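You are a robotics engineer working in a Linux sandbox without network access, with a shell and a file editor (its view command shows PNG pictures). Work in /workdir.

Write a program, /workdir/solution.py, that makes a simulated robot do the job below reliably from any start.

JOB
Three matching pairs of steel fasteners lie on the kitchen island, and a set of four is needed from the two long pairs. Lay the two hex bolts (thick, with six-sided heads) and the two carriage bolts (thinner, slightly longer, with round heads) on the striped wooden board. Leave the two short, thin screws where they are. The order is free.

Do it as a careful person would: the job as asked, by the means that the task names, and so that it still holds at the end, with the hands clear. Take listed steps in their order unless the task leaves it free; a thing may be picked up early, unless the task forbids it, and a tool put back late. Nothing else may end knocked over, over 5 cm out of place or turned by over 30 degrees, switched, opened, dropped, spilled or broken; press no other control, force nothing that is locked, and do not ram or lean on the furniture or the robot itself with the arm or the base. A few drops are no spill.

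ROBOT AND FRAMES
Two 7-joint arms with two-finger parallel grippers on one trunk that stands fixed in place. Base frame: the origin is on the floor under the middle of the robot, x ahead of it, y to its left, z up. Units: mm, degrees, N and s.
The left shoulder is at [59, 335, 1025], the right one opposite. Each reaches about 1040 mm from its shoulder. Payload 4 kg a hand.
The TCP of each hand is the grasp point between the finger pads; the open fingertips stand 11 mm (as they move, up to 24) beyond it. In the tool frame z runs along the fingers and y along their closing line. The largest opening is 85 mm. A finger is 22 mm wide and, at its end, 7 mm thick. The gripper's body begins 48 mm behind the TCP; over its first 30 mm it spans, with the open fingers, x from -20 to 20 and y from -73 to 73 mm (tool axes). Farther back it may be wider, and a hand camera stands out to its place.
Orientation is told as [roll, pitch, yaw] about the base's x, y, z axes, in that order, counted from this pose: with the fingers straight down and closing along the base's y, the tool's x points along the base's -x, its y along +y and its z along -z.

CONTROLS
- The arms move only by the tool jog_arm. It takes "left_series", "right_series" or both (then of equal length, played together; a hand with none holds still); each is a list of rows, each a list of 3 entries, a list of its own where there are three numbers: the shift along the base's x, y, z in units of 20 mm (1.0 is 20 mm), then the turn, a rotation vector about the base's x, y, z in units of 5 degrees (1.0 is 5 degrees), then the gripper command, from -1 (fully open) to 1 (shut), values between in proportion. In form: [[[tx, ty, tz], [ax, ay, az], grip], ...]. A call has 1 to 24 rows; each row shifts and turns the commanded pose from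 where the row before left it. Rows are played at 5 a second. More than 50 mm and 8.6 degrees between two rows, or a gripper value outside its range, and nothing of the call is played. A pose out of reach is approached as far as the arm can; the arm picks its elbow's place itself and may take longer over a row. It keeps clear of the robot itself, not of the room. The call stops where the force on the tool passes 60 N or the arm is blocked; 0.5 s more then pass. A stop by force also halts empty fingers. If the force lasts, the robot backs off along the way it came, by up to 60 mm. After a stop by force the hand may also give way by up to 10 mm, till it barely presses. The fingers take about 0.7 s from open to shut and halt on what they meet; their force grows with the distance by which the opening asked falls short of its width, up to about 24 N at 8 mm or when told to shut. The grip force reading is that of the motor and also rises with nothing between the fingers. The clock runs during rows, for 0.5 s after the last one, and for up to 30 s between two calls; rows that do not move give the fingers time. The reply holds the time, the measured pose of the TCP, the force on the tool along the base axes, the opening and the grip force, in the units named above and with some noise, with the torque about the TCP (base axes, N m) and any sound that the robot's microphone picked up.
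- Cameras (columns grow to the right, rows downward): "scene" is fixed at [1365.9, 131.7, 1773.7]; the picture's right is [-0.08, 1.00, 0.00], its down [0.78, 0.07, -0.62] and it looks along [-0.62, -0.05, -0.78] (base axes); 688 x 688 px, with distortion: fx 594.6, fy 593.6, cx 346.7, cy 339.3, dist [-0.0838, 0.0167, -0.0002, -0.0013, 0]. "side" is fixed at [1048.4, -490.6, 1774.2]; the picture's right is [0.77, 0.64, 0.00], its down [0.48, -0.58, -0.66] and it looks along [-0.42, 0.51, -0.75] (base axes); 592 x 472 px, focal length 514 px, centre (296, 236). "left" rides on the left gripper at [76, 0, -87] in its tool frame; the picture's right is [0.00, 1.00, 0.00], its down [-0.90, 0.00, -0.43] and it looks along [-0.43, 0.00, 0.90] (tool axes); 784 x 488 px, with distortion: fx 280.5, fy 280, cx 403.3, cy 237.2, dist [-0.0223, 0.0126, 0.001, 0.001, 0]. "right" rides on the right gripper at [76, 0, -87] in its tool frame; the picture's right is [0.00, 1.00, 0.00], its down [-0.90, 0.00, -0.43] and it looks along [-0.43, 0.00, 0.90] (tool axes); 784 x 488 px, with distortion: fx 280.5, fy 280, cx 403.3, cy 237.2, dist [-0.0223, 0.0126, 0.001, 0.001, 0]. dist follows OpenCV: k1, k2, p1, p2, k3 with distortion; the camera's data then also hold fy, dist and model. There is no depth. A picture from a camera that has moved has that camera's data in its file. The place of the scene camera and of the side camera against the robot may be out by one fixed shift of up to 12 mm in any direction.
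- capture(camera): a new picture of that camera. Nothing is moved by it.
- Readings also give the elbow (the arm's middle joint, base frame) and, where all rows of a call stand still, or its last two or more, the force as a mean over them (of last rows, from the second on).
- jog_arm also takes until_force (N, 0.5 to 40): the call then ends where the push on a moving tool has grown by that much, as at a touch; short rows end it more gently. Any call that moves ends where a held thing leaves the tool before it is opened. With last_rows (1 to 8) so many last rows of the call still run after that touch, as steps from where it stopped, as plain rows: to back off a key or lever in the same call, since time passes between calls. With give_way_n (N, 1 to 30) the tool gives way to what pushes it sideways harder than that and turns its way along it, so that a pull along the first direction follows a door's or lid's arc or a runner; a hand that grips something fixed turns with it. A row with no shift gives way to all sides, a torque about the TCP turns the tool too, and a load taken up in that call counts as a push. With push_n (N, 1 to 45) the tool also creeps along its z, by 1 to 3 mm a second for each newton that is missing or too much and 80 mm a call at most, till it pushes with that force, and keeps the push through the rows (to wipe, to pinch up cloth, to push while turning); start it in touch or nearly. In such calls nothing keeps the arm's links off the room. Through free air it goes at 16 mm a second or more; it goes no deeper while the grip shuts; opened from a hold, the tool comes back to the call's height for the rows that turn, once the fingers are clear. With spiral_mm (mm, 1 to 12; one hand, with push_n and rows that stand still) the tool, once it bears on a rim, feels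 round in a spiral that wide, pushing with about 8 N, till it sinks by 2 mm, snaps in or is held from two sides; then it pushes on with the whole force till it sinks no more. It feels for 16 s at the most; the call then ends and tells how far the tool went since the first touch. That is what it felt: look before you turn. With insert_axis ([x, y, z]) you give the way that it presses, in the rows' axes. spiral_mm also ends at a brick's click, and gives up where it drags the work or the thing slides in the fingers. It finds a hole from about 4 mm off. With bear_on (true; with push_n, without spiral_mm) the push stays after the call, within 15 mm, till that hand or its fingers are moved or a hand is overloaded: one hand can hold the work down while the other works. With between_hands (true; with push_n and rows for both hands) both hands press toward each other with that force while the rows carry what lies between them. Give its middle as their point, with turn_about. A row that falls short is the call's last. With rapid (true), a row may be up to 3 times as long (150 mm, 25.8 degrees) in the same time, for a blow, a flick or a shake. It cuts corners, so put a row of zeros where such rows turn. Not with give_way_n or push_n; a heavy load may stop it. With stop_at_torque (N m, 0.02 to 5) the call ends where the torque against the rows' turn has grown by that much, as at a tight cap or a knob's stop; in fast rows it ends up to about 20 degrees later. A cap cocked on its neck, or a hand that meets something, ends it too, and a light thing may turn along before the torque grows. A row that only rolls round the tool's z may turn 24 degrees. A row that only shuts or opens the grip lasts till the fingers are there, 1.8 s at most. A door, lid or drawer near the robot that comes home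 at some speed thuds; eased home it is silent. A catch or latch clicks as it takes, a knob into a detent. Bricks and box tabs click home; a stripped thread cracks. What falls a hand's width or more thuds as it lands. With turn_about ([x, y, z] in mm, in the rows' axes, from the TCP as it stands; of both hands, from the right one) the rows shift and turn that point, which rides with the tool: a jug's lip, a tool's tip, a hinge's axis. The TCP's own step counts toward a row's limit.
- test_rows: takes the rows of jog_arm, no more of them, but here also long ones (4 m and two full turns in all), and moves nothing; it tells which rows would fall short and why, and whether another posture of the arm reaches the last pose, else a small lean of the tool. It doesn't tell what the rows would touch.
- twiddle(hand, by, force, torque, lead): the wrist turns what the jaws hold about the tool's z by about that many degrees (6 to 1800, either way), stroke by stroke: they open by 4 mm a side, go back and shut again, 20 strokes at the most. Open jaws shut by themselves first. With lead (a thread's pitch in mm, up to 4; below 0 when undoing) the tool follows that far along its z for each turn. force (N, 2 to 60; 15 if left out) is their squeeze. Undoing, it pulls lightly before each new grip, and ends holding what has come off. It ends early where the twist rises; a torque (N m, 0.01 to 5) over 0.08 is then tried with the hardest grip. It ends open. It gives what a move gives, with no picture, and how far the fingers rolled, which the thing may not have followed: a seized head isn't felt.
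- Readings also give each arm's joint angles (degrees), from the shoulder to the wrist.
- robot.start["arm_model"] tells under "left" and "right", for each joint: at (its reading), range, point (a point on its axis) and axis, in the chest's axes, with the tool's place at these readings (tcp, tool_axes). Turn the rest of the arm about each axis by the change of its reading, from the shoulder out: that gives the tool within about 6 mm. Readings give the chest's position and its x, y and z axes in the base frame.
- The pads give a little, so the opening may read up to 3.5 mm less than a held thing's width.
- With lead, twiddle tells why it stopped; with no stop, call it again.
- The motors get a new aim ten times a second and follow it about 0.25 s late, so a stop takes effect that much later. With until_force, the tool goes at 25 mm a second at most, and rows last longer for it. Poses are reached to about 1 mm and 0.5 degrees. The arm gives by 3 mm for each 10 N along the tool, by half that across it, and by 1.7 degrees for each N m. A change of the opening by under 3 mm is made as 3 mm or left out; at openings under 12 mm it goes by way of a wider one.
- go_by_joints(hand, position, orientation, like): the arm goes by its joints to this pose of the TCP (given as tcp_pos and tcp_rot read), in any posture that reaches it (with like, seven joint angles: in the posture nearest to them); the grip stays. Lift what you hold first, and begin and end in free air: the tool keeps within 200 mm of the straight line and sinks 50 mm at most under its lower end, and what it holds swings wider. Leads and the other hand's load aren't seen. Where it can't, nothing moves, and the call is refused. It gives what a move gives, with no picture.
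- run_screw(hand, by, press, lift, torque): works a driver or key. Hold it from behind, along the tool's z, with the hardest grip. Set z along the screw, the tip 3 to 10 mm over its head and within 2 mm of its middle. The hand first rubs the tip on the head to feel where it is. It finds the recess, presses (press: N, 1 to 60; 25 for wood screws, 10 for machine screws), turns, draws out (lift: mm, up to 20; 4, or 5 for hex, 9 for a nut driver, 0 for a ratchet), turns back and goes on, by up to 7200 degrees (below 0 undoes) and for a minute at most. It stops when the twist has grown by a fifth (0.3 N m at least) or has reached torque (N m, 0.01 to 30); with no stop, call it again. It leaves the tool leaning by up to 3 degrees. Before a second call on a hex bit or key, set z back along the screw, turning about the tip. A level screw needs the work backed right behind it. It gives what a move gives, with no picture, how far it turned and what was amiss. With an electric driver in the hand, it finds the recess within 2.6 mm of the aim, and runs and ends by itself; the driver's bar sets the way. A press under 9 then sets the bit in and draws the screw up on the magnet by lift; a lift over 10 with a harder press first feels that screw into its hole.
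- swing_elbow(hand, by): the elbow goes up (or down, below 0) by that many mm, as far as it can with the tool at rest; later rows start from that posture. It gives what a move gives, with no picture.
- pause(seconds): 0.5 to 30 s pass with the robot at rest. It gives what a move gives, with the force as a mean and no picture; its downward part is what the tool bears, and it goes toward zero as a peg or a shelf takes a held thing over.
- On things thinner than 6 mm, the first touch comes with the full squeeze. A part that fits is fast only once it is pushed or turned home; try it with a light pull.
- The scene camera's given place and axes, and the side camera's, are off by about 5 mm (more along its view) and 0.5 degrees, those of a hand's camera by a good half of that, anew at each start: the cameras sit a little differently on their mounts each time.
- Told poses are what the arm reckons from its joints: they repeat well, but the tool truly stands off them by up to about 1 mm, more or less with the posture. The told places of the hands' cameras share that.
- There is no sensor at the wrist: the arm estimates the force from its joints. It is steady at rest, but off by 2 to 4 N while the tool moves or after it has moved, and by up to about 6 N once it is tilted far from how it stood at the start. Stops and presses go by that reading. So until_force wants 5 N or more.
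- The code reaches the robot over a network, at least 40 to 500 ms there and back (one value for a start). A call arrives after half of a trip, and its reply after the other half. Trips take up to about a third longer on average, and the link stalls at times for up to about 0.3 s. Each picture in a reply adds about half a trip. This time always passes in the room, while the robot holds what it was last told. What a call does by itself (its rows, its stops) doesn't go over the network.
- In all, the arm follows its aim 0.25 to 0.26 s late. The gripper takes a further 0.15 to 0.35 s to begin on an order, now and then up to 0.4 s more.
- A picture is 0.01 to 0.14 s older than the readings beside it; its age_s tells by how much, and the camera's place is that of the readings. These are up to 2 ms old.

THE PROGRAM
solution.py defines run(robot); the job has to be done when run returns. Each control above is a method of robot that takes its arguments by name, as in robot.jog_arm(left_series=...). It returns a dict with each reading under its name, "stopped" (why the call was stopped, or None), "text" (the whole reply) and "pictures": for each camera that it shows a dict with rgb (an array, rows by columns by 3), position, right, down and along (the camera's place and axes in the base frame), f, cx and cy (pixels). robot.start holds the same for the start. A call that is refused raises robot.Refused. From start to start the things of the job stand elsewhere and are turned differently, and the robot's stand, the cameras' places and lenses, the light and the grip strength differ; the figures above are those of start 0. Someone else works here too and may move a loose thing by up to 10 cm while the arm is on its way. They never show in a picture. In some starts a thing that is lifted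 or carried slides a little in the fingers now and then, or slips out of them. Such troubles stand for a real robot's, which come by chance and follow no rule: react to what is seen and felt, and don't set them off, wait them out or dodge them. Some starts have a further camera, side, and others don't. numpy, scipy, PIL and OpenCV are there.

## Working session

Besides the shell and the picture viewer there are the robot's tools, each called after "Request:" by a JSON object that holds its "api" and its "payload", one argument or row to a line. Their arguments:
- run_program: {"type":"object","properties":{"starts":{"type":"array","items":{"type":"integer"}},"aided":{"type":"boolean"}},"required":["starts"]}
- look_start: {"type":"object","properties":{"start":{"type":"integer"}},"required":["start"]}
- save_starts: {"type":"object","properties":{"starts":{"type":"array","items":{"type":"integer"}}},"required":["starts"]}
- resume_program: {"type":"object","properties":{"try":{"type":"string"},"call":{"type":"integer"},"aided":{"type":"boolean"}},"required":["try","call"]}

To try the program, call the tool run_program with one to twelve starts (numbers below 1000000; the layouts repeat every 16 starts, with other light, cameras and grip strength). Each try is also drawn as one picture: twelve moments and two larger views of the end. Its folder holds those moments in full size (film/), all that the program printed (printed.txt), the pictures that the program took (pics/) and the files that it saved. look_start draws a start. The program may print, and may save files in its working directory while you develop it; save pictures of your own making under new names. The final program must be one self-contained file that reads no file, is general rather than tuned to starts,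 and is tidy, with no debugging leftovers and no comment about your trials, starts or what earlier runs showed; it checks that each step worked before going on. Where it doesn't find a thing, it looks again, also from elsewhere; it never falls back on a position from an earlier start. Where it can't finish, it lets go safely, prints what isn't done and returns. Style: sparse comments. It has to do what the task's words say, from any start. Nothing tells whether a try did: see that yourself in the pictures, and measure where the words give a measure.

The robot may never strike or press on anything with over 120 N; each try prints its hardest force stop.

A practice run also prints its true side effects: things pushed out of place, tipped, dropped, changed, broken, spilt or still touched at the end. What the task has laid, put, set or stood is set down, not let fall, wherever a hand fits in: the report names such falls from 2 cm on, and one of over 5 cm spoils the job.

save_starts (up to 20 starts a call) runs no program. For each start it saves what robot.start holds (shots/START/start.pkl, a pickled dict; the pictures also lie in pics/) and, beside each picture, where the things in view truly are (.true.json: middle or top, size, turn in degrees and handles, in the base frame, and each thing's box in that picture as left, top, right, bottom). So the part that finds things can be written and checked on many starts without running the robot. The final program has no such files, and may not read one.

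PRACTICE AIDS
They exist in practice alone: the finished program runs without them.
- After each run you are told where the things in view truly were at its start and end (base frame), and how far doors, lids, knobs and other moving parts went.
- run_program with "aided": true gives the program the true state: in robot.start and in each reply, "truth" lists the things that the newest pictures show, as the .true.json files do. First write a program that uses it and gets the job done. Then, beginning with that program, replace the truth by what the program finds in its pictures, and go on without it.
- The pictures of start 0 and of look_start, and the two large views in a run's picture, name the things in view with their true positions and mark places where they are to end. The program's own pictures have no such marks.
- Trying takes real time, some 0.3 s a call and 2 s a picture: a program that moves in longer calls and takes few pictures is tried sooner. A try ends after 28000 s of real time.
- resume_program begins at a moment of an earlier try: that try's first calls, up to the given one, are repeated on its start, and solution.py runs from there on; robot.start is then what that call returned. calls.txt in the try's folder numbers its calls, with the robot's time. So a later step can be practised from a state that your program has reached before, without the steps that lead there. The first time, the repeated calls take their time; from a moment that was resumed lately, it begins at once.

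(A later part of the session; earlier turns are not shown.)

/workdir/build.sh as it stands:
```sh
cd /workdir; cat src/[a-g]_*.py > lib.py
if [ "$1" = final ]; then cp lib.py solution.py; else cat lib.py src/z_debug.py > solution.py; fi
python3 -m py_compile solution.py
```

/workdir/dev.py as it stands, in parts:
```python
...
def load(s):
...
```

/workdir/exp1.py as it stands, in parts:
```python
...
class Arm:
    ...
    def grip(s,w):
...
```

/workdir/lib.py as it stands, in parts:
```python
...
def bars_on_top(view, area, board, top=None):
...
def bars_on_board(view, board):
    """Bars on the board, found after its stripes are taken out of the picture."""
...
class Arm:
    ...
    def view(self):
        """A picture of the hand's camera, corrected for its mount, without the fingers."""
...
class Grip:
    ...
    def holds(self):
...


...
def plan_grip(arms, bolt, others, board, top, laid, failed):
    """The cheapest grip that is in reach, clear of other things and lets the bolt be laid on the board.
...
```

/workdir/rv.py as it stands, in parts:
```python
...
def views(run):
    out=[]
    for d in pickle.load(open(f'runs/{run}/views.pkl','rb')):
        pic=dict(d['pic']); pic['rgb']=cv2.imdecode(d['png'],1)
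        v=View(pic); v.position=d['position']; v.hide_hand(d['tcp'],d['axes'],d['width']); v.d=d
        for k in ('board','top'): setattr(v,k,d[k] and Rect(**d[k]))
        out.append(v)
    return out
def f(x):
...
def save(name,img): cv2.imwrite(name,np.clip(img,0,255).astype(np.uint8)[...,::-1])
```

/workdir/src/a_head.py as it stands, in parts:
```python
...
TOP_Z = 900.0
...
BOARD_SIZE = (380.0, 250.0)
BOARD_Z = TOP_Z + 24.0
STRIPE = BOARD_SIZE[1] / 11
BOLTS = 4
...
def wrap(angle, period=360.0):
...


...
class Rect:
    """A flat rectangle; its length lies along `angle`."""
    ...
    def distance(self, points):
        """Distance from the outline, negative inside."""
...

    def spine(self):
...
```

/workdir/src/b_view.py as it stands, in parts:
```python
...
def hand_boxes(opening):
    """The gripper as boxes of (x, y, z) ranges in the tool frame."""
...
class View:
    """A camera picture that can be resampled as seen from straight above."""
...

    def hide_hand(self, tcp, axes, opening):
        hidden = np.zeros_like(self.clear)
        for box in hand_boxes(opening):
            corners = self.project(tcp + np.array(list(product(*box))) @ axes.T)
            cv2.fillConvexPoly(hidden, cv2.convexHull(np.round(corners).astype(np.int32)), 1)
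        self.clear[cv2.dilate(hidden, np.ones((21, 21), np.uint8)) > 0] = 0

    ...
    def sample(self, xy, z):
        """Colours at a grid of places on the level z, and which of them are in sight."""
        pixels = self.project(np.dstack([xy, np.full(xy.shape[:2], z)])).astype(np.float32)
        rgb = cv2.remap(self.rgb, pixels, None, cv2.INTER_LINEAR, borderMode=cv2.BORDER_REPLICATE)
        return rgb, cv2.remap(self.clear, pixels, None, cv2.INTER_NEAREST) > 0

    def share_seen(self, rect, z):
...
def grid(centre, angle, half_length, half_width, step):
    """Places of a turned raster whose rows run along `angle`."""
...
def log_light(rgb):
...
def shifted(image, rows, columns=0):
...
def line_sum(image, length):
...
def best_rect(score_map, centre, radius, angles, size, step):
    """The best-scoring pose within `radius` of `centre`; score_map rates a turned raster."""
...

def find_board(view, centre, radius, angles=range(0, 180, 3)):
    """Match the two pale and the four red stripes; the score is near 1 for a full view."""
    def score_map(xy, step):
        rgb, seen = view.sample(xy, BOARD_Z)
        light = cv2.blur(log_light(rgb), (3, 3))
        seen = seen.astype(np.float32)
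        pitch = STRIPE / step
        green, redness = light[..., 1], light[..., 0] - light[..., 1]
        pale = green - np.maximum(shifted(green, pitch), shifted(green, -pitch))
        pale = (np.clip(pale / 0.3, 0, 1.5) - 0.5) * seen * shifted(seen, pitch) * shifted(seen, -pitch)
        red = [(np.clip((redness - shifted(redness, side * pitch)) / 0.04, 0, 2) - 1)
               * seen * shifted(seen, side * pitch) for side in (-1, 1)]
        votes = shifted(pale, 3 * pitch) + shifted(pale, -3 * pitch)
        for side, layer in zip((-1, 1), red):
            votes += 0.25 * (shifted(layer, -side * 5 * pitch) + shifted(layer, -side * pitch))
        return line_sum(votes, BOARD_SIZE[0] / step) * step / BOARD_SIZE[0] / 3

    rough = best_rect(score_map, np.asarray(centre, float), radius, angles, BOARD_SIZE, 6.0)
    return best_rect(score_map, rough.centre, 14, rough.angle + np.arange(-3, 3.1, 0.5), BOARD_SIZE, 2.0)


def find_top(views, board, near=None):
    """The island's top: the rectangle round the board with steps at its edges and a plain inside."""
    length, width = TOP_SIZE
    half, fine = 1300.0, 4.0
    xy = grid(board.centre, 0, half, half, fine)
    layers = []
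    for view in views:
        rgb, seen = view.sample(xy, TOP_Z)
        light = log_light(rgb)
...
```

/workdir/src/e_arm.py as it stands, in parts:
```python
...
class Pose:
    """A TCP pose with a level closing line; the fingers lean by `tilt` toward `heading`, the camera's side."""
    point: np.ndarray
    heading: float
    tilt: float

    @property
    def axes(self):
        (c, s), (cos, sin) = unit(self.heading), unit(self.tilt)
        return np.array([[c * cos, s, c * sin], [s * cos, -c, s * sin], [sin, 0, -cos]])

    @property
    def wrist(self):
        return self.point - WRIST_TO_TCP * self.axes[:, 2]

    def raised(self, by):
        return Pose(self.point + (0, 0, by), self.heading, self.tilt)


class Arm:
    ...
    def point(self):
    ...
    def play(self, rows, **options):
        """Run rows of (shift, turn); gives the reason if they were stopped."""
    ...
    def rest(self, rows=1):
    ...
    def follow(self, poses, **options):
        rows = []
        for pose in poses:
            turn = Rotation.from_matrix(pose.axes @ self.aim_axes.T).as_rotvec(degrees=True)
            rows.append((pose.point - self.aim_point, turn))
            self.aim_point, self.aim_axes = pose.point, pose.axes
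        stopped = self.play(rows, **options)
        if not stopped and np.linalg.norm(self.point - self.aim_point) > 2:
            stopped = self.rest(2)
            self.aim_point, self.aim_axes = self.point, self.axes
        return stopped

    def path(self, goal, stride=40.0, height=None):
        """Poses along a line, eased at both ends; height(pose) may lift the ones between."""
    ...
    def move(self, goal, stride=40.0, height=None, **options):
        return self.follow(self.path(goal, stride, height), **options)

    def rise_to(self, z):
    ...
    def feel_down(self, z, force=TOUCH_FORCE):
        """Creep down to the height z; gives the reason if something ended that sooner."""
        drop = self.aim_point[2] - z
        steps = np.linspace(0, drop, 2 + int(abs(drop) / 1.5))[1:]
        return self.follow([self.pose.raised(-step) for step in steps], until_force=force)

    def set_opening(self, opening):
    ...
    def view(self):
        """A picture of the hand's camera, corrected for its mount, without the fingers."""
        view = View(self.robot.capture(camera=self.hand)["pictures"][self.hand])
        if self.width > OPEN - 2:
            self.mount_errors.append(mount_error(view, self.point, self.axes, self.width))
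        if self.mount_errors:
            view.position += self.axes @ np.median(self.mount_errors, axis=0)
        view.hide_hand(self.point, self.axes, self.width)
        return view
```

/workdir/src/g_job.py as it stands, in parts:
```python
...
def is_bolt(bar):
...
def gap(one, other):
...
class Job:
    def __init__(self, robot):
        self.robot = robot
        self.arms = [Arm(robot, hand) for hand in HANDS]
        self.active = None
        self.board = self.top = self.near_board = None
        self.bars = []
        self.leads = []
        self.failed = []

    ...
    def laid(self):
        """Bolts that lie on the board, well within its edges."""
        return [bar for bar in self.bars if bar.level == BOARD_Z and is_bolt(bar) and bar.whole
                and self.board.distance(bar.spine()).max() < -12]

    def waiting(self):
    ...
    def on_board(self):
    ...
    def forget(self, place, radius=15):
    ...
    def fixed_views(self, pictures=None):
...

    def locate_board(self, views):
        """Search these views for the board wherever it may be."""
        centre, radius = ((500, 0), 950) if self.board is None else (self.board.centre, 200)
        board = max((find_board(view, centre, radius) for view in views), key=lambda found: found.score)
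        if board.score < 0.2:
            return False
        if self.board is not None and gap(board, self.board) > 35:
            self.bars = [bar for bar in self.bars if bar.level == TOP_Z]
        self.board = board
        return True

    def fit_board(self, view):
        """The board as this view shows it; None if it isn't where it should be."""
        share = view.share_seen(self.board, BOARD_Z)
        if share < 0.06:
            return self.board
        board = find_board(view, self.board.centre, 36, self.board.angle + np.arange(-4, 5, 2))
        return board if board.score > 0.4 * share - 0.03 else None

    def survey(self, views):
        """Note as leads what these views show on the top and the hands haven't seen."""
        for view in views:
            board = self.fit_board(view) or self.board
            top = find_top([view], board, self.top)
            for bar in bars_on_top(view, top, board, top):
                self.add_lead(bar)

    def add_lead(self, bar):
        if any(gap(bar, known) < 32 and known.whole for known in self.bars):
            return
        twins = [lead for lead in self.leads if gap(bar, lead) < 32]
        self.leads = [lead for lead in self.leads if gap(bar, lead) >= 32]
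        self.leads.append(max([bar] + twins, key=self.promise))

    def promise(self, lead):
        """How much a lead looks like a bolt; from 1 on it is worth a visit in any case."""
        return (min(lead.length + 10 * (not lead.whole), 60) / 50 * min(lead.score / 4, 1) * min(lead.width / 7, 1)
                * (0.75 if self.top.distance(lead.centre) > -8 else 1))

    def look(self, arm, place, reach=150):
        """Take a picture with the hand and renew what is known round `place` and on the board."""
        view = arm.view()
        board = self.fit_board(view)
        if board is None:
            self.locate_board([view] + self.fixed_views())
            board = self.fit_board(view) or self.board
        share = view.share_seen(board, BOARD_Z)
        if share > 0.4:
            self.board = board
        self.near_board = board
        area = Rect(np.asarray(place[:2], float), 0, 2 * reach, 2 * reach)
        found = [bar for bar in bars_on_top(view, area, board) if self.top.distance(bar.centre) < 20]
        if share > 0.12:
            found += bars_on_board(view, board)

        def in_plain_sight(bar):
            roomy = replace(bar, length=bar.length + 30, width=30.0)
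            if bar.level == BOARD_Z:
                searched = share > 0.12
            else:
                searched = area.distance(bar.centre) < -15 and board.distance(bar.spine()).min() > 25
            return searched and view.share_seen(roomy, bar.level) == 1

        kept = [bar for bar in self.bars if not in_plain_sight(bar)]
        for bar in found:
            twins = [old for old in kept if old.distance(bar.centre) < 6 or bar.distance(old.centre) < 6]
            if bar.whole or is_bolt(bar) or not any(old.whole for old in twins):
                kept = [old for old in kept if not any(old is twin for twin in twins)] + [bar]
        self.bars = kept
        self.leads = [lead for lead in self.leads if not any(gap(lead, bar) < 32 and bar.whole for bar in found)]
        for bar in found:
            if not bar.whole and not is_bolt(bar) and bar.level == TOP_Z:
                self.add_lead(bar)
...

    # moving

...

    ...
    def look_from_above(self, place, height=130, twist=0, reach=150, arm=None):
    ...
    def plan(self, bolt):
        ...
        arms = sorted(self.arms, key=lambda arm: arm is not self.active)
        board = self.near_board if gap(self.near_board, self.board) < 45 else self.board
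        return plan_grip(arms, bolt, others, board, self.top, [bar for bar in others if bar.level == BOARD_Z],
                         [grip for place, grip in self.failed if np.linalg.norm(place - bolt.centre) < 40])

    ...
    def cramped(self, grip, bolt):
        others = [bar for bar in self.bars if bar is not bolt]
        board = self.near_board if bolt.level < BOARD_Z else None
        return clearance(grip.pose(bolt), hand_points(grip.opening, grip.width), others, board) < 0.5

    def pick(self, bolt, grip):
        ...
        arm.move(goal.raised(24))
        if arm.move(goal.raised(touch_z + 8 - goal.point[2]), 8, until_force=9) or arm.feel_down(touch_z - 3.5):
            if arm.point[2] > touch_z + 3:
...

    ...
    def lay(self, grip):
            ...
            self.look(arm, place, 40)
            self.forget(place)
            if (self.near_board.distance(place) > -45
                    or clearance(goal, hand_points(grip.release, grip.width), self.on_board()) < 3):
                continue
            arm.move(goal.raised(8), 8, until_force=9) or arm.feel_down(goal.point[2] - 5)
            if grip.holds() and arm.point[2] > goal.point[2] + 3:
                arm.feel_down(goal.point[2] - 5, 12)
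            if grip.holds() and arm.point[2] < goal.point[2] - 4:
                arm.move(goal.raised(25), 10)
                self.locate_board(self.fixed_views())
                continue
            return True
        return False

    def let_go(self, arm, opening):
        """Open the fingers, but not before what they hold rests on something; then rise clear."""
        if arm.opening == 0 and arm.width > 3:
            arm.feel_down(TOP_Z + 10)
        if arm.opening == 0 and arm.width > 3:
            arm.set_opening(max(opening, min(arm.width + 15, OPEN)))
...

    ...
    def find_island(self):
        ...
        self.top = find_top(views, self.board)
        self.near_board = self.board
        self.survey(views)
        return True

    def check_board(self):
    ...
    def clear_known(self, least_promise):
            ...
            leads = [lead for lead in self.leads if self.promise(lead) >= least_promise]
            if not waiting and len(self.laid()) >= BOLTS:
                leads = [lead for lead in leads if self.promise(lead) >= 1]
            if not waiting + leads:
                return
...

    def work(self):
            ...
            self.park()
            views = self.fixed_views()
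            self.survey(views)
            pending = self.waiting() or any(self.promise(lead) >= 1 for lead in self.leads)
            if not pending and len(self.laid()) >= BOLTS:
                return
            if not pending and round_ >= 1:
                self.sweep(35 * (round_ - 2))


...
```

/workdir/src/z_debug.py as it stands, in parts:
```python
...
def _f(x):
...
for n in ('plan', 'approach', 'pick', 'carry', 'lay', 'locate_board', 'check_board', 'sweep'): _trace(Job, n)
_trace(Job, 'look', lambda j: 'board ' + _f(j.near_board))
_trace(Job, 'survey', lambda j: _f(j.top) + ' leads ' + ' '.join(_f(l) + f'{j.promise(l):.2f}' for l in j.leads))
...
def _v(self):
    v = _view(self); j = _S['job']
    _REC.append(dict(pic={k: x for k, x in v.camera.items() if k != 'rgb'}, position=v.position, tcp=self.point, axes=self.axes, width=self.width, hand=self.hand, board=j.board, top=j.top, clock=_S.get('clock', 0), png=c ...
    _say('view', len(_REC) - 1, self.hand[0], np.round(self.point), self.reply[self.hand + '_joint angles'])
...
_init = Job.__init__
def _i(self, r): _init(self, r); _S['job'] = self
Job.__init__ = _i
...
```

View /workdir/o.png

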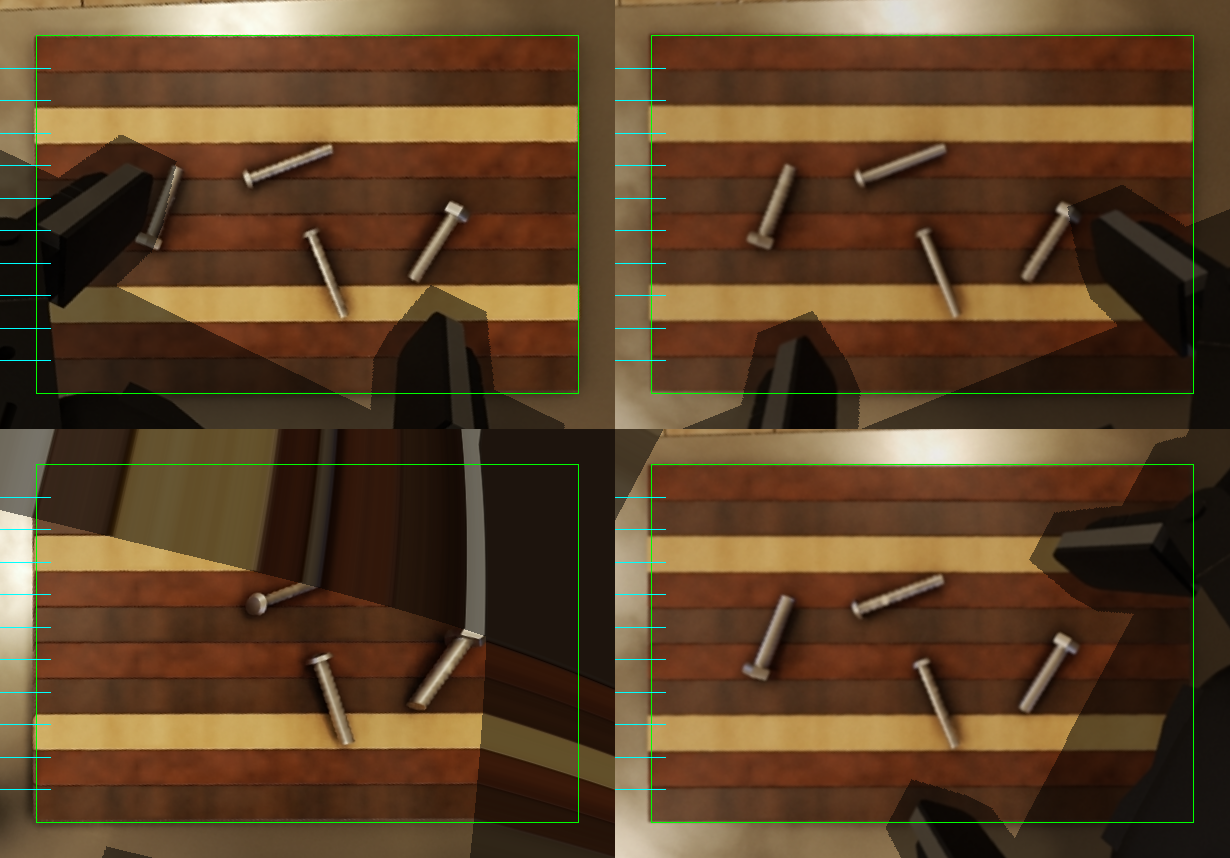

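```bash
cd /workdir && cat dev.py t_board.py; python3 - <<'E'
from rv import *
import dev, json
ims=[]
for s in range(16):
    st=pickle.load(open(f'shots/{s}/start.pkl','rb'))
    t=json.load(open(glob.glob(f'shots/{s}/pics/*scene.true.json')[0]))
    if s==0: print(t)
    break
E
```

```text
import pickle,json,numpy as np,cv2,sys
def load(s):
    d=pickle.load(open(f'shots/{s}/start.pkl','rb'))
    th=[]
    for c in d['pictures']:
        for t in json.load(open(f'shots/{s}/pics/000_{c}.true.json'))['things']:
            if 'size' in t and not any(t['centre']==u['centre'] for u in th): th.append(t)
    return d,th
def project(p,P):
    Q=np.asarray(P,float)-p['position']
    z=Q@np.asarray(p['along']); z=np.where(z>1,z,np.nan)
    x=Q@np.asarray(p['right'])/z; y=Q@np.asarray(p['down'])/z
    k1,k2,p1,p2,k3=p.get('dist',[0]*5)
    r=x*x+y*y; k=1+r*(k1+r*(k2+r*k3))
    return np.stack([p['f']*(x*k+2*p1*x*y+p2*(r+2*x*x))+p['cx'],p.get('fy',p['f'])*(y*k+p1*(r+2*y*y)+2*p2*x*y)+p['cy']],-1)
def rect(p,x0,x1,y0,y1,res,z):
    X,Y=np.meshgrid(np.arange(x0,x1,res),np.arange(y0,y1,res),indexing='ij')
    uv=np.nan_to_num(project(p,np.stack([X,Y,np.full_like(X,z,dtype=float)],-1)),nan=-99).astype(np.float32)
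    return cv2.remap(p['rgb'],uv[...,0],uv[...,1],cv2.INTER_CUBIC)
from dev import load
from lib import *
import time,sys,pickle
def fixedview(d,c):
    v=View(d['pictures'][c])
    for h,y in (('left',335),('right',-335)):
        p=np.array(d[h+'_tcp_pos']); v.hide_limbs([np.array([59,y,1025.]),np.array(d[h+'_elbow']),p+[0,0,309.5],p+[0,0,30]])
    return v
if __name__=='__main__':
  res={}
  for s in range(32):
    d,th=load(s); b=[t for t in th if t['name'][0]=='s'][0]; o=f'{s:2d}'
    for c in ('scene','side'):
        v=fixedview(d,c); t=time.time()
        B=find_board(v,(500,0),950); t1=time.time()
        T=find_top([v],B); res[s,c]=(B,T)
        o+=f" | {B.score:.2f} {np.linalg.norm(B.centre-b['centre'][:2]):.0f} top {T.score:.2f} {np.round(T.centre)} {T.angle}"
    print(o)
  print(round(t1-t,1), round(time.time()-t1,1)); pickle.dump(res,open('bt.pkl','wb'))
{'time_s': 0.0, 'things': [{'name': 'hex bolt', 'centre': [658.0, -320.0, 909.0], 'size': [18.0, 59.0, 19.0], 'yaw': 94.0, 'tilt': 0, 'foot_top_z': [899.0, 919.0], 'box': [139, 299, 153, 325]}, {'name': 'striped board', 'centre': [941.0, 0.0, 912.0], 'size': [250.0, 380.0, 24.0], 'yaw': 2.0, 'tilt': 0, 'foot_top_z': [900.0, 924.0], 'box': [151, 381, 410, 538]}, {'name': 'hex bolt', 'centre': [773.0, -266.0, 909.0], 'size': [18.0, 59.0, 19.0], 'yaw': -132.0, 'tilt': 0, 'foot_top_z': [899.0, 919.0], 'box': [142, 348, 172, 372]}, {'name': 'carriage bolt', 'centre': [739.0, 431.0, 907.0], 'size': [14.0, 67.0, 15.0], 'yaw': -103.0, 'tilt': 0, 'foot_top_z': [900.0, 915.0], 'box': [540, 355, 550, 387]}, {'name': 'carriage bolt', 'centre': [890.0, 251.0, 907.0], 'size': [14.0, 67.0, 15.0], 'yaw': 91.0, 'tilt': 0, 'foot_top_z': [900.0, 915.0], 'box': [441, 420, 451, 457]}, {'name': 'machine screw', 'centre': [732.0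, -152.0, 905.0], 'size': [11.0, 40.0, 11.0], 'yaw': 40.0, 'tilt': 0, 'foot_top_z': [900.0, 911.0], 'box': [213, 342, 234, 355]}, {'name': 'machine screw', 'centre': [731.0, -2.0, 905.0], 'size': [11.0, 40.0, 11.0], 'yaw': 0.0, 'tilt': 0, 'foot_top_z': [900.0, 911.0], 'box': [294, 348, 316, 355]}]}
```

```bash
cd /workdir && python3 - <<'E'
from rv import *
from dev import load
ims=[]
for s in range(16):
    d,th=load(s); b=[t for t in th if t['name'][0]=='s'][0]
    v=View(d['pictures']['scene'])
    rgb,seen=v.sample(grid(np.array(b['centre'][:2]),b['yaw']+90,215,150,1.5),BOARD_Z)
    rgb=rgb.copy(); cv2.putText(rgb,f"{s} {b['yaw']}",(3,14),0,0.5,(0,255,0))
    ims.append(rgb)
save('o.png',np.vstack([np.hstack(ims[i:i+4]) for i in range(0,16,4)]))
E
```

```text
(no output)
```

View /workdir/o.png

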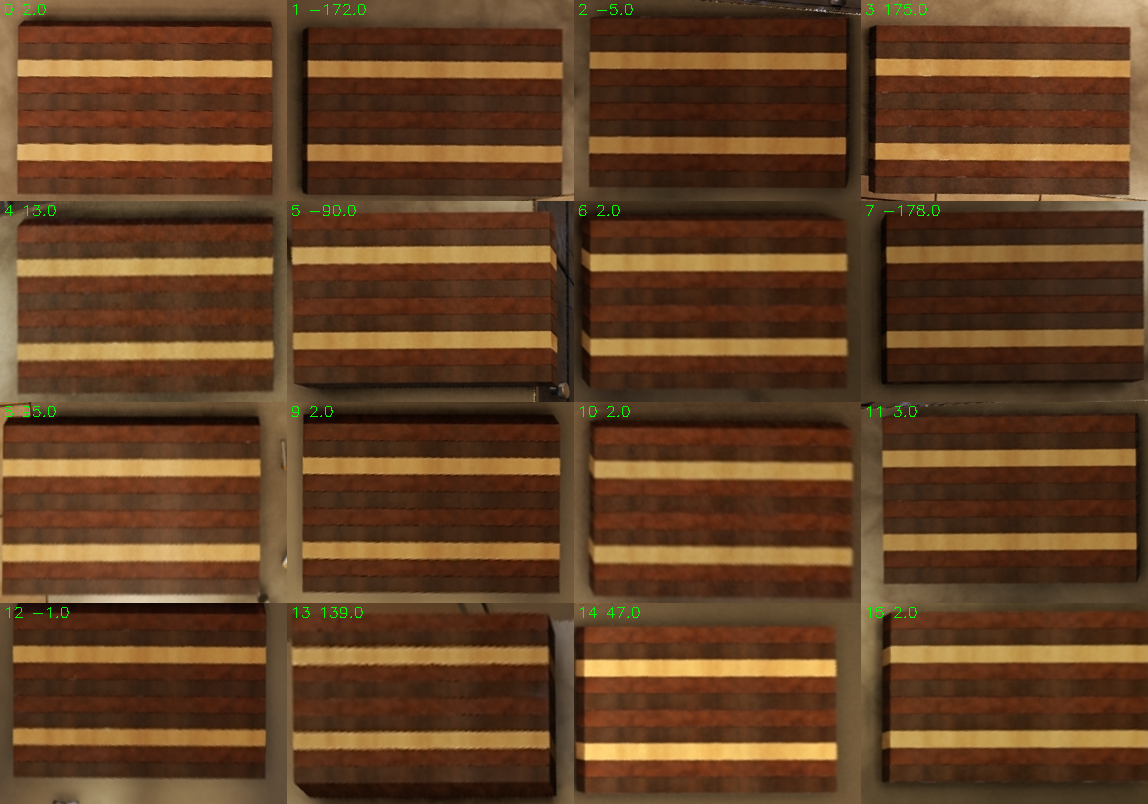

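```bash
cd /workdir && python3 - <<'E'
from rv import *
V=views('006_start10')
ims=[V[i].rgb*np.where(V[i].clear>0,1,0.75)[...,None] for i in (6,10,19,25)]
save('o.png',np.vstack([np.hstack(ims[:2]),np.hstack(ims[2:])]))
E
```

```text
(no output)
```

View /workdir/o.png

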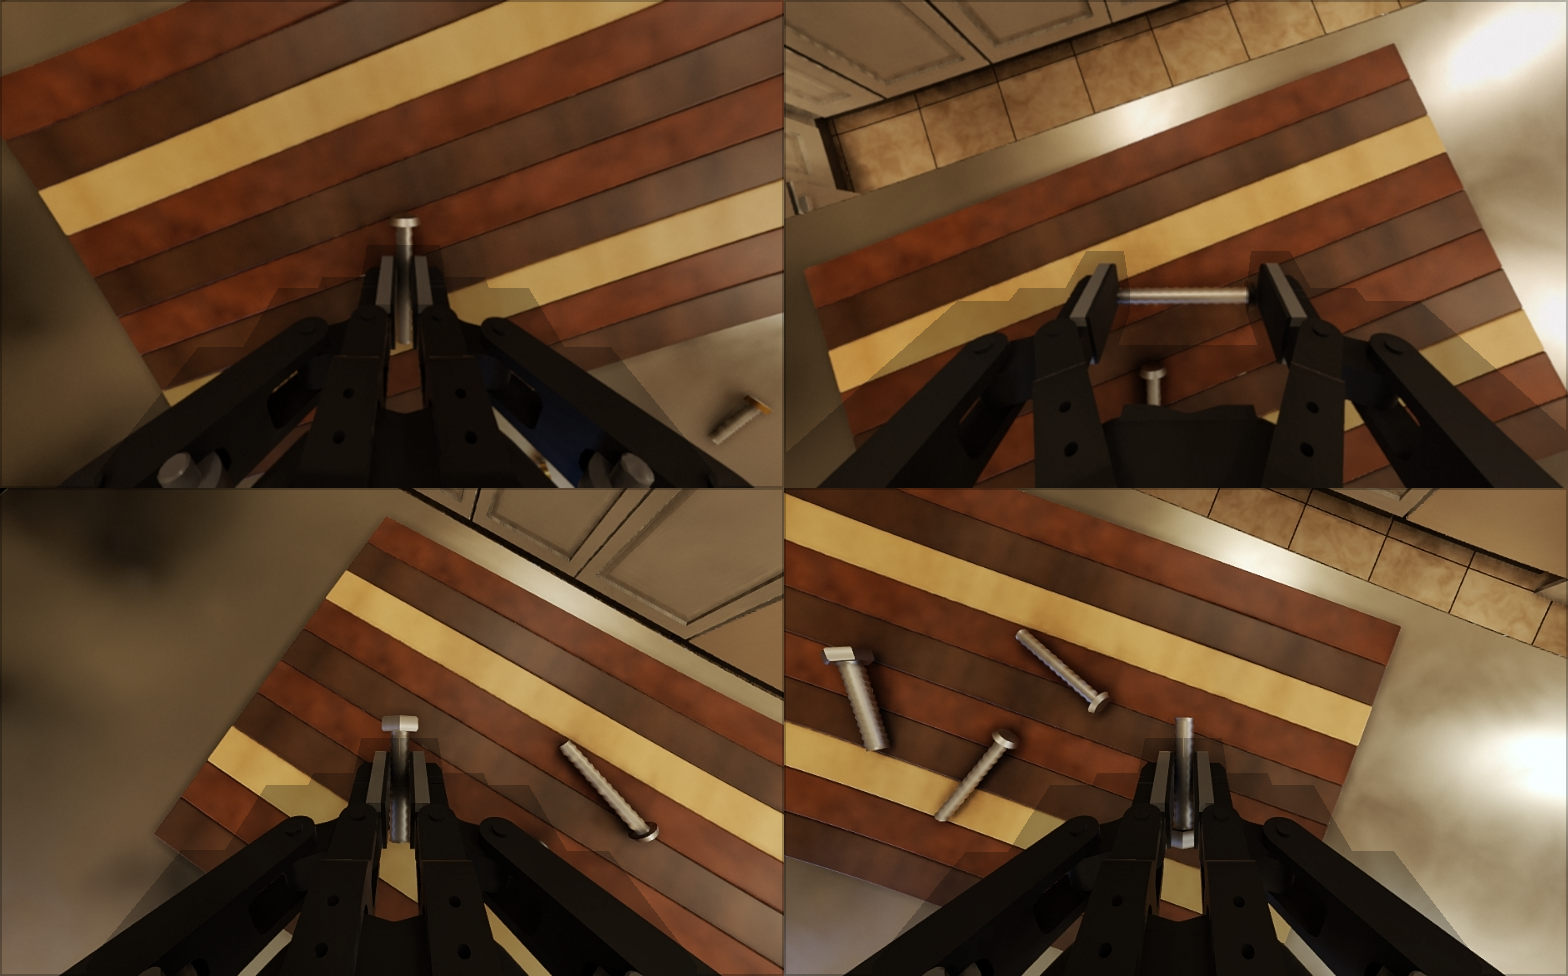

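```bash
cd /workdir && cp -r src src_v1 && python3 - <<'E'
import re
def sub(path, old, new):
    s=open(path).read(); assert s.count(old)==1,(path,old,s.count(old)); open(path,'w').write(s.replace(old,new))
sub('src/a_head.py','STRIPE = BOARD_SIZE[1] / 11','STRIPE = 25.0')
s=open('src/b_view.py').read()
a=s.index('def find_board'); b=s.index('def find_top')
s=s[:a]+'''def find_board(view, centre, radius, angles=range(0, 180, 3)):
    """Match the two pale stripes and the changes from red to brown; the score is near 1 for a full view."""
    def score_map(xy, step):
        rgb, seen = view.sample(xy, BOARD_Z)
        light = cv2.blur(log_light(rgb), (3, 1))
        seen = seen.astype(np.float32)
        pitch = STRIPE / step
        green, redness = light[..., 1], light[..., 0] - light[..., 1]
        pale = green - np.maximum(shifted(green, pitch), shifted(green, -pitch))
        pale = (np.clip(pale / 0.3, 0, 1.5) - 0.5) * seen * shifted(seen, pitch) * shifted(seen, -pitch)
        change = np.abs(cv2.blur(shifted(redness, pitch / 2) - shifted(redness, -pitch / 2), (round(pitch), 1)))
        change = (np.clip(change / 0.04, 0, 2) - 1) * shifted(seen, pitch / 2) * shifted(seen, -pitch / 2)
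        votes = (sum(shifted(pale, stripes * pitch) for stripes in (-2.5, 2.5))
                 + sum(shifted(change, stripes * pitch) for stripes in (-4, -1, 1, 4)) / 4)
        return cv2.blur(line_sum(votes, BOARD_SIZE[0] / step), (1, int(pitch) | 1)) * step / BOARD_SIZE[0] / 3

    rough = best_rect(score_map, np.asarray(centre, float), radius, angles, BOARD_SIZE, 6.0)
    return best_rect(score_map, rough.centre, 14, rough.angle + np.arange(-3, 3.1, 0.5), BOARD_SIZE, 2.0)


'''+s[b:]
open('src/b_view.py','w').write(s)
sub('src/b_view.py','''    def hide_hand(self, tcp, axes, opening):
        hidden = np.zeros_like(self.clear)
        for box in hand_boxes(opening):''','''    def hide_hand(self, tcp, axes, opening, holding=False):
        hidden = np.zeros_like(self.clear)
        load = ((-42, 42), (-opening / 2 - 5, opening / 2 + 5), (0, 42))
        for box in hand_boxes(opening) + [load] * holding:''')
sub('src/b_view.py','''        return rgb, cv2.remap(self.clear, pixels, None, cv2.INTER_NEAREST) > 0
''','''        steep = np.linalg.norm(xy - self.position[:2], axis=-1) < 2.2 * (self.position[2] - z)
        return rgb, steep & (cv2.remap(self.clear, pixels, None, cv2.INTER_NEAREST) > 0)
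''')
E
sh build.sh; python3 t_board.py; python3 - <<'E'
from rv import *
V=views('006_start10')
b=Rect(np.array([810.,65]),92,380,250)
for i,v in enumerate(V):
    sh=v.share_seen(b,BOARD_Z)
    if sh>0.05:
        if v.d['width']<80: v.hide_hand(v.d['tcp'],v.d['axes'],v.d['width'],True)
        r=find_board(v,b.centre+[8,8],36,b.angle+np.arange(-4,5,2))
        print(i,f'{sh:.2f}',f(r),f(bars_on_board(v,b)))
E
```

```text
 0 | 0.89 15 top 0.71 [854. -70.] 90.0 | 0.91 12 top 0.62 [864. -69.] 90.5
 1 | 0.92 17 top 0.55 [773. -22.] 90.5 | 0.89 2 top 0.83 [758. -18.] 89.5
 2 | 0.89 5 top 0.73 [709. -19.] 90.0 | 0.89 6 top 0.63 [712. -13.] 90.0
 3 | 0.91 14 top 0.39 [753. -47.] 90.5 | 0.89 5 top 0.56 [740. -66.] 89.5
 4 | 0.89 13 top 0.72 [730. -34.] 90.0 | 0.89 14 top 0.55 [727. -28.] 89.5
 5 | 0.90 14 top 0.71 [ 676. -132.] 89.5 | 0.88 4 top 0.45 [ 696. -126.] 90.0
 6 | 0.89 6 top 1.01 [736. -68.] 90.0 | 0.91 2 top 0.47 [738. -64.] 90.0
 7 | 0.90 17 top 0.80 [722.  12.] 90.0 | 0.89 6 top 0.62 [724.  40.] 90.0
 8 | 0.87 22 top 0.65 [744. -80.] 90.0 | 0.93 5 top 0.78 [721. -70.] 89.5
 9 | 0.89 10 top 0.97 [696. -70.] 90.0 | 0.90 7 top 0.57 [703. -86.] 90.0
10 | 0.85 18 top 0.86 [723.   5.] 90.0 | 0.91 5 top 0.84 [737.  -6.] 90.0
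11 | 0.91 9 top 0.53 [742. -12.] 90.0 | 0.91 6 top 0.77 [737. -25.] 89.5
12 | 0.89 12 top 0.67 [ 737. -136.] 91.0 | 0.90 4 top 0.49 [ 724. -128.] 90.5
13 | 0.86 18 top 0.62 [802.  89.] 45.0 | 0.87 3 top 0.60 [799.  85.] 44.5
14 | 0.90 17 top 0.90 [483. 550.] 135.0 | 0.89 8 top 0.61 [482. 575.] 135.0
15 | 0.89 19 top 0.84 [739.   6.] 90.0 | 0.89 6 top 0.43 [728. -20.] 90.0
16 | 0.79 11 top 0.42 [870. -69.] 90.0 | 0.88 25 top 0.56 [872. -89.] 90.0
17 | 0.87 4 top 0.45 [748. -15.] 90.0 | 0.88 11 top 0.96 [754.  -9.] 90.0
18 | 0.91 11 top 0.69 [707. -16.] 90.0 | 0.88 7 top 0.81 [714.  -9.] 90.5
19 | 0.88 6 top 0.65 [729. -55.] 91.0 | 0.86 23 top 0.70 [729. -32.] 90.0
20 | 0.90 4 top 0.60 [738. -28.] 90.0 | 0.91 6 top 0.49 [742. -26.] 90.0
21 | 0.91 4 top 0.58 [ 690. -128.] 89.0 | 0.86 5 top 0.16 [ 691. -349.] 89.0
22 | 0.89 12 top 0.88 [732. -60.] 89.5 | 0.89 11 top 0.36 [743. -88.] 89.5
23 | 0.89 2 top 0.98 [736.  26.] 90.5 | 0.88 8 top 0.68 [726.  30.] 91.0
24 | 0.85 6 top 0.52 [723. -73.] 90.0 | 0.83 11 top 0.52 [734. -50.] 90.0
25 | 0.90 2 top 0.75 [707. -73.] 89.5 | 0.90 2 top 0.49 [708. -75.] 90.0
26 | 0.88 5 top 0.92 [742.  -6.] 91.5 | 0.88 2 top 0.86 [737.  -6.] 90.0
27 | 0.91 9 top 0.42 [738. -33.] 90.0 | 0.91 8 top 0.44 [741. -21.] 90.0
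28 | 0.90 5 top 0.96 [ 724. -126.] 90.0 | 0.88 8 top 0.79 [ 720. -106.] 90.0
29 | 0.85 0 top 0.66 [803.  72.] 46.0 | 0.17 13 top 0.18 [791.  72.] 45.0
30 | 0.90 15 top 0.69 [489. 584.] 134.0 | 0.88 11 top 0.29 [645. 422.] 136.0
31 | 0.89 11 top 0.86 [732. -16.] 90.0 | 0.88 3 top 0.78 [730. -22.] 89.5
1.1 0.8
0 0.10 <806,91 a90.5 L380 W250 s0.11> []
1 0.06 <806,103 a90.0 L380 W250 s0.06> []
3 0.13 <806,91 a90.5 L380 W250 s0.12> []
6 0.54 <810,71 a92.0 L380 W250 s0.42> [<790,34 a-88.0 L67 W7 s2.7 cut B>]
7 0.85 <810,65 a91.5 L380 W250 s0.75> [<781,92 a-18.5 L66 W9 s19 B>]
8 0.10 <806,73 a87.0 L380 W250 s0.046> []
9 0.07 <818,73 a91.0 L380 W250 s0.019> []
10 0.43 <809,62 a92.0 L380 W250 s0.18> [<886,140 a-85.0 L64 W14 s2.7 cut B>]
11 0.61 <810,63 a92.5 L380 W250 s0.45> [<844,52 a71.5 L67 W11 s21 B> <786,90 a-18.0 L53 W10 s14 cut B> <847,208 a-90.0 L78 W17 s7 cut B> <737,-87 a-90.0 L62 W15 s3 cut B>]
12 0.75 <810,65 a92.5 L380 W250 s0.64> [<844,52 a71.5 L67 W10 s22 B> <782,92 a-18.0 L61 W10 s17 B> <718,63 a-79.5 L29 W13 s7.7 cut B> <806,221 a-88.5 L48 W16 s5.7 cut B> <891,-84 a-87.0 L54 W5 s3.3 cut B>]
13 0.64 <810,67 a91.5 L380 W250 s0.5> [<844,52 a72.0 L67 W9 s24 B> <783,92 a-18.0 L59 W9 s17 B> <713,-72 a-89.5 L86 W14 s4.3 cut B>]
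14 0.64 <810,67 a91.5 L380 W250 s0.49> [<844,52 a72.0 L67 W10 s27 B> <887,-8 a-88.5 L43 W5 s13 cut B>]
15 0.84 <810,65 a92.0 L380 W250 s0.71> [<770,76 a-20.5 L66 W9 s20 B> <844,52 a72.0 L67 W10 s20 B>]
16 0.10 <818,29 a89.5 L380 W250 s0.1> [<863,-111 a-84.5 L32 W7 s2.7 cut B>]
17 0.11 <814,25 a92.0 L380 W250 s0.1> [<866,-114 a83.0 L29 W7 s3 cut B>]
19 0.46 <810,69 a92.0 L380 W250 s0.36> [<842,50 a72.5 L69 W10 s21 B> <853,55 a-88.5 L81 W12 s4.3 B> <705,227 a87.0 L31 W13 s2.7 cut B>]
20 0.64 <810,67 a92.0 L380 W250 s0.54> [<843,51 a72.5 L66 W10 s30 B> <762,79 a-21.0 L53 W9 s23 cut B> <787,151 a33.0 L62 W11 s16 B> <714,170 a58.5 L86 W20 s3 cut B> <704,145 a86.5 L82 W12 s2.6 cut B>]
21 0.47 <811,64 a91.5 L380 W250 s0.41> []
22 0.54 <810,63 a92.0 L380 W250 s0.41> [<841,41 a72.0 L47 W15 s25 cut B> <769,75 a-16.5 L65 W12 s17 B> <786,149 a38.0 L66 W14 s8.4 cut B>]
25 0.56 <810,63 a92.0 L380 W250 s0.44> [<767,77 a-18.5 L63 W10 s23 B> <844,53 a70.5 L66 W9 s21 B> <837,-82 a89.5 L67 W9 s9.6 cut B> <788,153 a39.0 L64 W16 s8.1 B>]
26 0.89 <810,65 a92.0 L380 W250 s0.79> [<770,76 a-18.5 L61 W10 s21 B> <844,54 a71.5 L64 W9 s18 B> <818,-34 a20.5 L60 W11 s13 B> <788,153 a36.5 L67 W13 s9.4 B>]
27 0.72 <810,67 a92.0 L380 W250 s0.58> [<844,53 a71.5 L65 W9 s23 B> <769,76 a-20.0 L62 W9 s19 B> <787,151 a35.0 L62 W13 s12 B> <697,216 a-87.5 L51 W21 s5 cut B>]
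28 0.41 <810,68 a92.5 L380 W250 s0.31> [<786,149 a29.5 L60 W14 s13 B> <770,76 a-23.0 L73 W13 s8.8 B>]
29 0.81 <810,63 a92.0 L380 W250 s0.7> [<770,75 a-20.5 L65 W10 s19 B> <844,52 a71.5 L67 W11 s19 B> <787,150 a34.5 L62 W14 s15 cut B> <818,-35 a23.0 L61 W14 s10 B>]
30 0.79 <810,67 a92.0 L380 W250 s0.7> [<844,53 a72.0 L66 W11 s22 B> <770,76 a-20.0 L62 W10 s17 B> <787,152 a35.0 L63 W14 s12 B> <830,-29 a21.5 L36 W12 s11 cut B>]
31 0.58 <810,67 a91.5 L380 W250 s0.44> [<770,76 a-19.5 L69 W10 s22 B> <791,153 a34.0 L68 W16 s14 B> <891,228 a-88.5 L35 W15 s6.6 cut B>]
32 0.74 <810,63 a92.5 L380 W250 s0.63> [<844,52 a71.5 L67 W11 s19 B> <772,75 a-20.5 L59 W10 s16 B> <786,150 a34.5 L60 W13 s15 cut B> <818,-35 a23.0 L61 W14 s9.4 B>]
33 0.80 <810,67 a92.0 L380 W250 s0.7> [<844,54 a72.0 L66 W11 s20 B> <777,74 a-19.5 L47 W10 s16 B> <788,152 a35.0 L63 W15 s12 B> <829,-29 a22.5 L38 W13 s10 cut B> <696,210 a-88.5 L62 W19 s4.5 cut B>]
34 0.74 <810,61 a92.0 L380 W250 s0.63> [<843,50 a72.0 L67 W11 s20 B> <773,73 a-20.5 L56 W10 s15 B> <786,149 a34.0 L61 W12 s13 B> <817,-36 a23.5 L61 W14 s11 B>]
38 0.13 <836,74 a92.0 L380 W250 s0.047> []
39 0.38 <810,65 a92.0 L380 W250 s0.29> [<833,-28 a25.5 L27 W15 s26 cut B>]
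40 0.81 <810,63 a92.0 L380 W250 s0.71> [<844,51 a72.0 L67 W11 s18 B> <773,74 a-21.0 L58 W10 s16 B> <788,149 a34.5 L62 W15 s16 cut B> <818,-35 a23.0 L61 W14 s11 B>]
41 0.79 <810,67 a92.0 L380 W250 s0.69> [<844,54 a72.0 L66 W11 s20 B> <773,76 a-20.0 L56 W10 s17 B> <788,152 a35.5 L63 W15 s13 B> <830,-29 a22.5 L35 W12 s9.4 cut B> <813,-94 a89.5 L43 W20 s3 cut B>]
```

```bash
cd /workdir && python3 - <<'E'
def sub(path, old, new):
    s=open(path).read(); assert s.count(old)==1,(path,old,s.count(old)); open(path,'w').write(s.replace(old,new))
# arm: contact-aware motion
sub('src/e_arm.py','''        stopped = self.play(rows, **options)
        if not stopped and np.linalg.norm(self.point - self.aim_point) > 2:
            stopped = self.rest(2)
            self.aim_point, self.aim_axes = self.point, self.axes
        return stopped
''','''        return self.play(rows, **options)
''')
sub('src/e_arm.py','''        return self.follow(self.path(goal, stride, height), **options)
''','''        stopped = self.follow(self.path(goal, stride, height), **options)
        if not stopped and np.linalg.norm(self.point - self.aim_point) > 2.5:
            stopped = self.rest(2)
            self.aim_point, self.aim_axes = self.point, self.axes
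        return stopped
''')
sub('src/e_arm.py','''        """Creep down to the height z; gives the reason if something ended that sooner."""
        drop = self.aim_point[2] - z
        steps = np.linspace(0, drop, 2 + int(abs(drop) / 1.5))[1:]
        return self.follow([self.pose.raised(-step) for step in steps], until_force=force)
''','''        """Creep down to the height z at most; tells whether something held the hand up."""
        drop = self.aim_point[2] - z
        steps = np.linspace(0, drop, 2 + int(abs(drop) / 1.5))[1:]
        stopped = self.follow([self.pose.raised(-step) for step in steps], until_force=force)
        return bool(stopped) or self.point[2] > z + 2.5
''')
sub('src/e_arm.py','view.hide_hand(self.point, self.axes, self.width)','view.hide_hand(self.point, self.axes, self.width, self.holding)')
sub('src/e_arm.py','''    @property
    def pose(self):
        axes = self.aim_axes''','''    @property
    def holding(self):
        return self.opening == 0 and self.width > 3

    @property
    def pose(self):
        axes = self.aim_axes''')

s=open('src/g_job.py').read()
a=s.index('    def locate_board'); b=s.index('    def add_lead')
s=s[:a]+'''    def locate_board(self, views):
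        """Search these views for the board, wherever it may be."""
        centre, radius = ((500, 0), 950) if self.board is None else (self.board.centre, 200)
        board = max((find_board(view, centre, radius) for view in views), key=lambda found: found.score)
        if board.score < 0.2:
            return False
        if self.board is None or gap(board, self.board) > 30 or abs(wrap(board.angle - self.board.angle, 180)) > 5:
            self.bars = [bar for bar in self.bars if bar.level == TOP_Z]
            self.board = replace(board, score=0.0)
        return True

    def fit_board(self, view):
        """The board as this view shows it; None if it isn't where it should be."""
        share = view.share_seen(self.board, BOARD_Z)
        if share < 0.35:
            return self.board
        board = find_board(view, self.board.centre, 36, self.board.angle + np.arange(-4, 5, 2))
        return board if board.score > 0.35 * share else None

    def follow_board(self, view):
        """Keep the board's place from the best close view of it, unless it has moved since."""
        board = self.fit_board(view)
        if board is None:
            self.locate_board(self.fixed_views() + [view])
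            board = self.fit_board(view) or self.board
        if board.score > self.board.score or board.score > 0.4 and gap(board, self.board) > 12:
            self.board = board

    def survey(self, views):
        """Note as leads what these views show on the top and the hands haven't seen."""
        for view in views:
            board = self.fit_board(view) or self.board
            top = find_top([view], board, self.top)
            for bar in bars_on_top(view, top, board, top):
                self.add_lead(bar)

'''+s[b:]
a=s.index('    def look(self'); b=s.index('    # moving')
s=s[:a]+'''    def look(self, arm, place, reach=150):
        """Take a picture with the hand and renew what is known round `place` and on the board."""
        view = arm.view()
        self.follow_board(view)
        board = self.board
        area = Rect(np.asarray(place[:2], float), 0, 2 * reach, 2 * reach)
        found = [bar for bar in bars_on_top(view, area, board) if self.top.distance(bar.centre) < 20]
        board_searched = view.share_seen(board, BOARD_Z) > 0.25
        if board_searched:
            found += bars_on_board(view, board)

        def in_plain_sight(bar):
            if bar.level == BOARD_Z:
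                searched = board_searched
            else:
                searched = area.distance(bar.centre) < -15 and board.distance(bar.spine()).min() > 25
            return searched and view.share_seen(replace(bar, length=bar.length + 30, width=30.0), bar.level) == 1

        kept = [bar for bar in self.bars if not in_plain_sight(bar)]
        for bar in found:
            twins = [old for old in kept if old.distance(bar.centre) < 6 or bar.distance(old.centre) < 6]
            if bar.whole or not any(old.whole for old in twins):
                kept = [old for old in kept if not any(old is twin for twin in twins)] + [bar]
        self.bars = kept
        self.leads = [lead for lead in self.leads if not any(gap(lead, bar) < 32 and bar.whole for bar in found)]
        for bar in found:
            if not bar.whole and not is_bolt(bar) and bar.level == TOP_Z:
                self.add_lead(bar)
        return found

'''+s[b:]
open('src/g_job.py','w').write(s)
G='src/g_job.py'
sub(G,'self.board = self.top = self.near_board = None','self.board = self.top = None')
sub(G,'''        return [bar for bar in self.bars if bar.level == BOARD_Z and is_bolt(bar) and bar.whole
                and self.board.distance(bar.spine()).max() < -12]''','''        return [bar for bar in self.on_board() if is_bolt(bar) and self.board.distance(bar.spine()).max() < -12]''')
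sub(G,'''        board = self.near_board if gap(self.near_board, self.board) < 45 else self.board
        return plan_grip(arms, bolt, others, board, self.top,''','''        return plan_grip(arms, bolt, others, self.board, self.top,''')
sub(G,'board = self.near_board if bolt.level < BOARD_Z else None','board = self.board if bolt.level < BOARD_Z else None')
sub(G,'arm.feel_down(touch_z - 3.5)','arm.feel_down(touch_z - 5)')
sub(G,'''            self.forget(place)
            if (self.near_board.distance(place) > -45''','''            if (self.board.distance(place) > -45''')
sub(G,'''            arm.move(goal.raised(8), 8, until_force=9) or arm.feel_down(goal.point[2] - 5)
            if grip.holds() and arm.point[2] > goal.point[2] + 3:
                arm.feel_down(goal.point[2] - 5, 12)
            if grip.holds() and arm.point[2] < goal.point[2] - 4:
                arm.move(goal.raised(25), 10)
                self.locate_board(self.fixed_views())
                continue
            return True
''','''            borne = arm.move(goal.raised(8), 8, until_force=9) or arm.feel_down(goal.point[2] - 7)
            if grip.holds() and arm.point[2] > goal.point[2] + 3:
                arm.feel_down(goal.point[2] - 5, 12)
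            if borne:
                return True
            arm.move(goal.raised(25), 10)
            self.locate_board(self.fixed_views())
''')
sub(G,'''        if arm.opening == 0 and arm.width > 3:
            arm.feel_down(TOP_Z + 10)
        if arm.opening == 0 and arm.width > 3:''','''        if arm.holding:
            arm.feel_down(TOP_Z + 10)
        if arm.holding:''')
sub(G,'''        self.near_board = self.board
        self.survey(views)
''','''        self.survey(views)
        self.look_from_above(self.board.centre, 210, reach=260)
''')
sub(G,'''            if not waiting and len(self.laid()) >= BOLTS:
                leads = [lead for lead in leads if self.promise(lead) >= 1]
''','''            if len(waiting) + len(self.laid()) >= BOLTS:
                leads = []
''')
sub(G,'''            views = self.fixed_views()
            self.survey(views)
            pending = self.waiting() or any(self.promise(lead) >= 1 for lead in self.leads)
            if not pending and len(self.laid()) >= BOLTS:
                return
            if not pending and round_ >= 1:''','''            if len(self.laid()) >= BOLTS and not self.waiting():
                return
            self.survey(self.fixed_views())
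            if round_ >= 1 and not self.waiting() and all(self.promise(lead) < 1 for lead in self.leads):''')
D='src/z_debug.py'
sub(D,"_f(j.near_board)","_f(j.board)")
sub(D,"clock=_S.get('clock', 0),","clock=_S.get('clock', 0), holding=self.holding, truth=_S.get('truth'),")
sub(D,"def _i(self, r): _init(self, r); _S['job'] = self","""class _R:
    def __init__(s, r): s.r = r
    def __getattr__(s, n): return getattr(s.r, n)
    def capture(s, **k):
        x = s.r.capture(**k); _S['truth'] = x.get('truth'); return x
def _i(self, r): _init(self, _R(r)); _S['job'] = self""")
sub('rv.py',"d['width']); v.d","d['width'],d.get('holding',d['width']<80)); v.d")
E
sh build.sh
```

```text
(no output)
```

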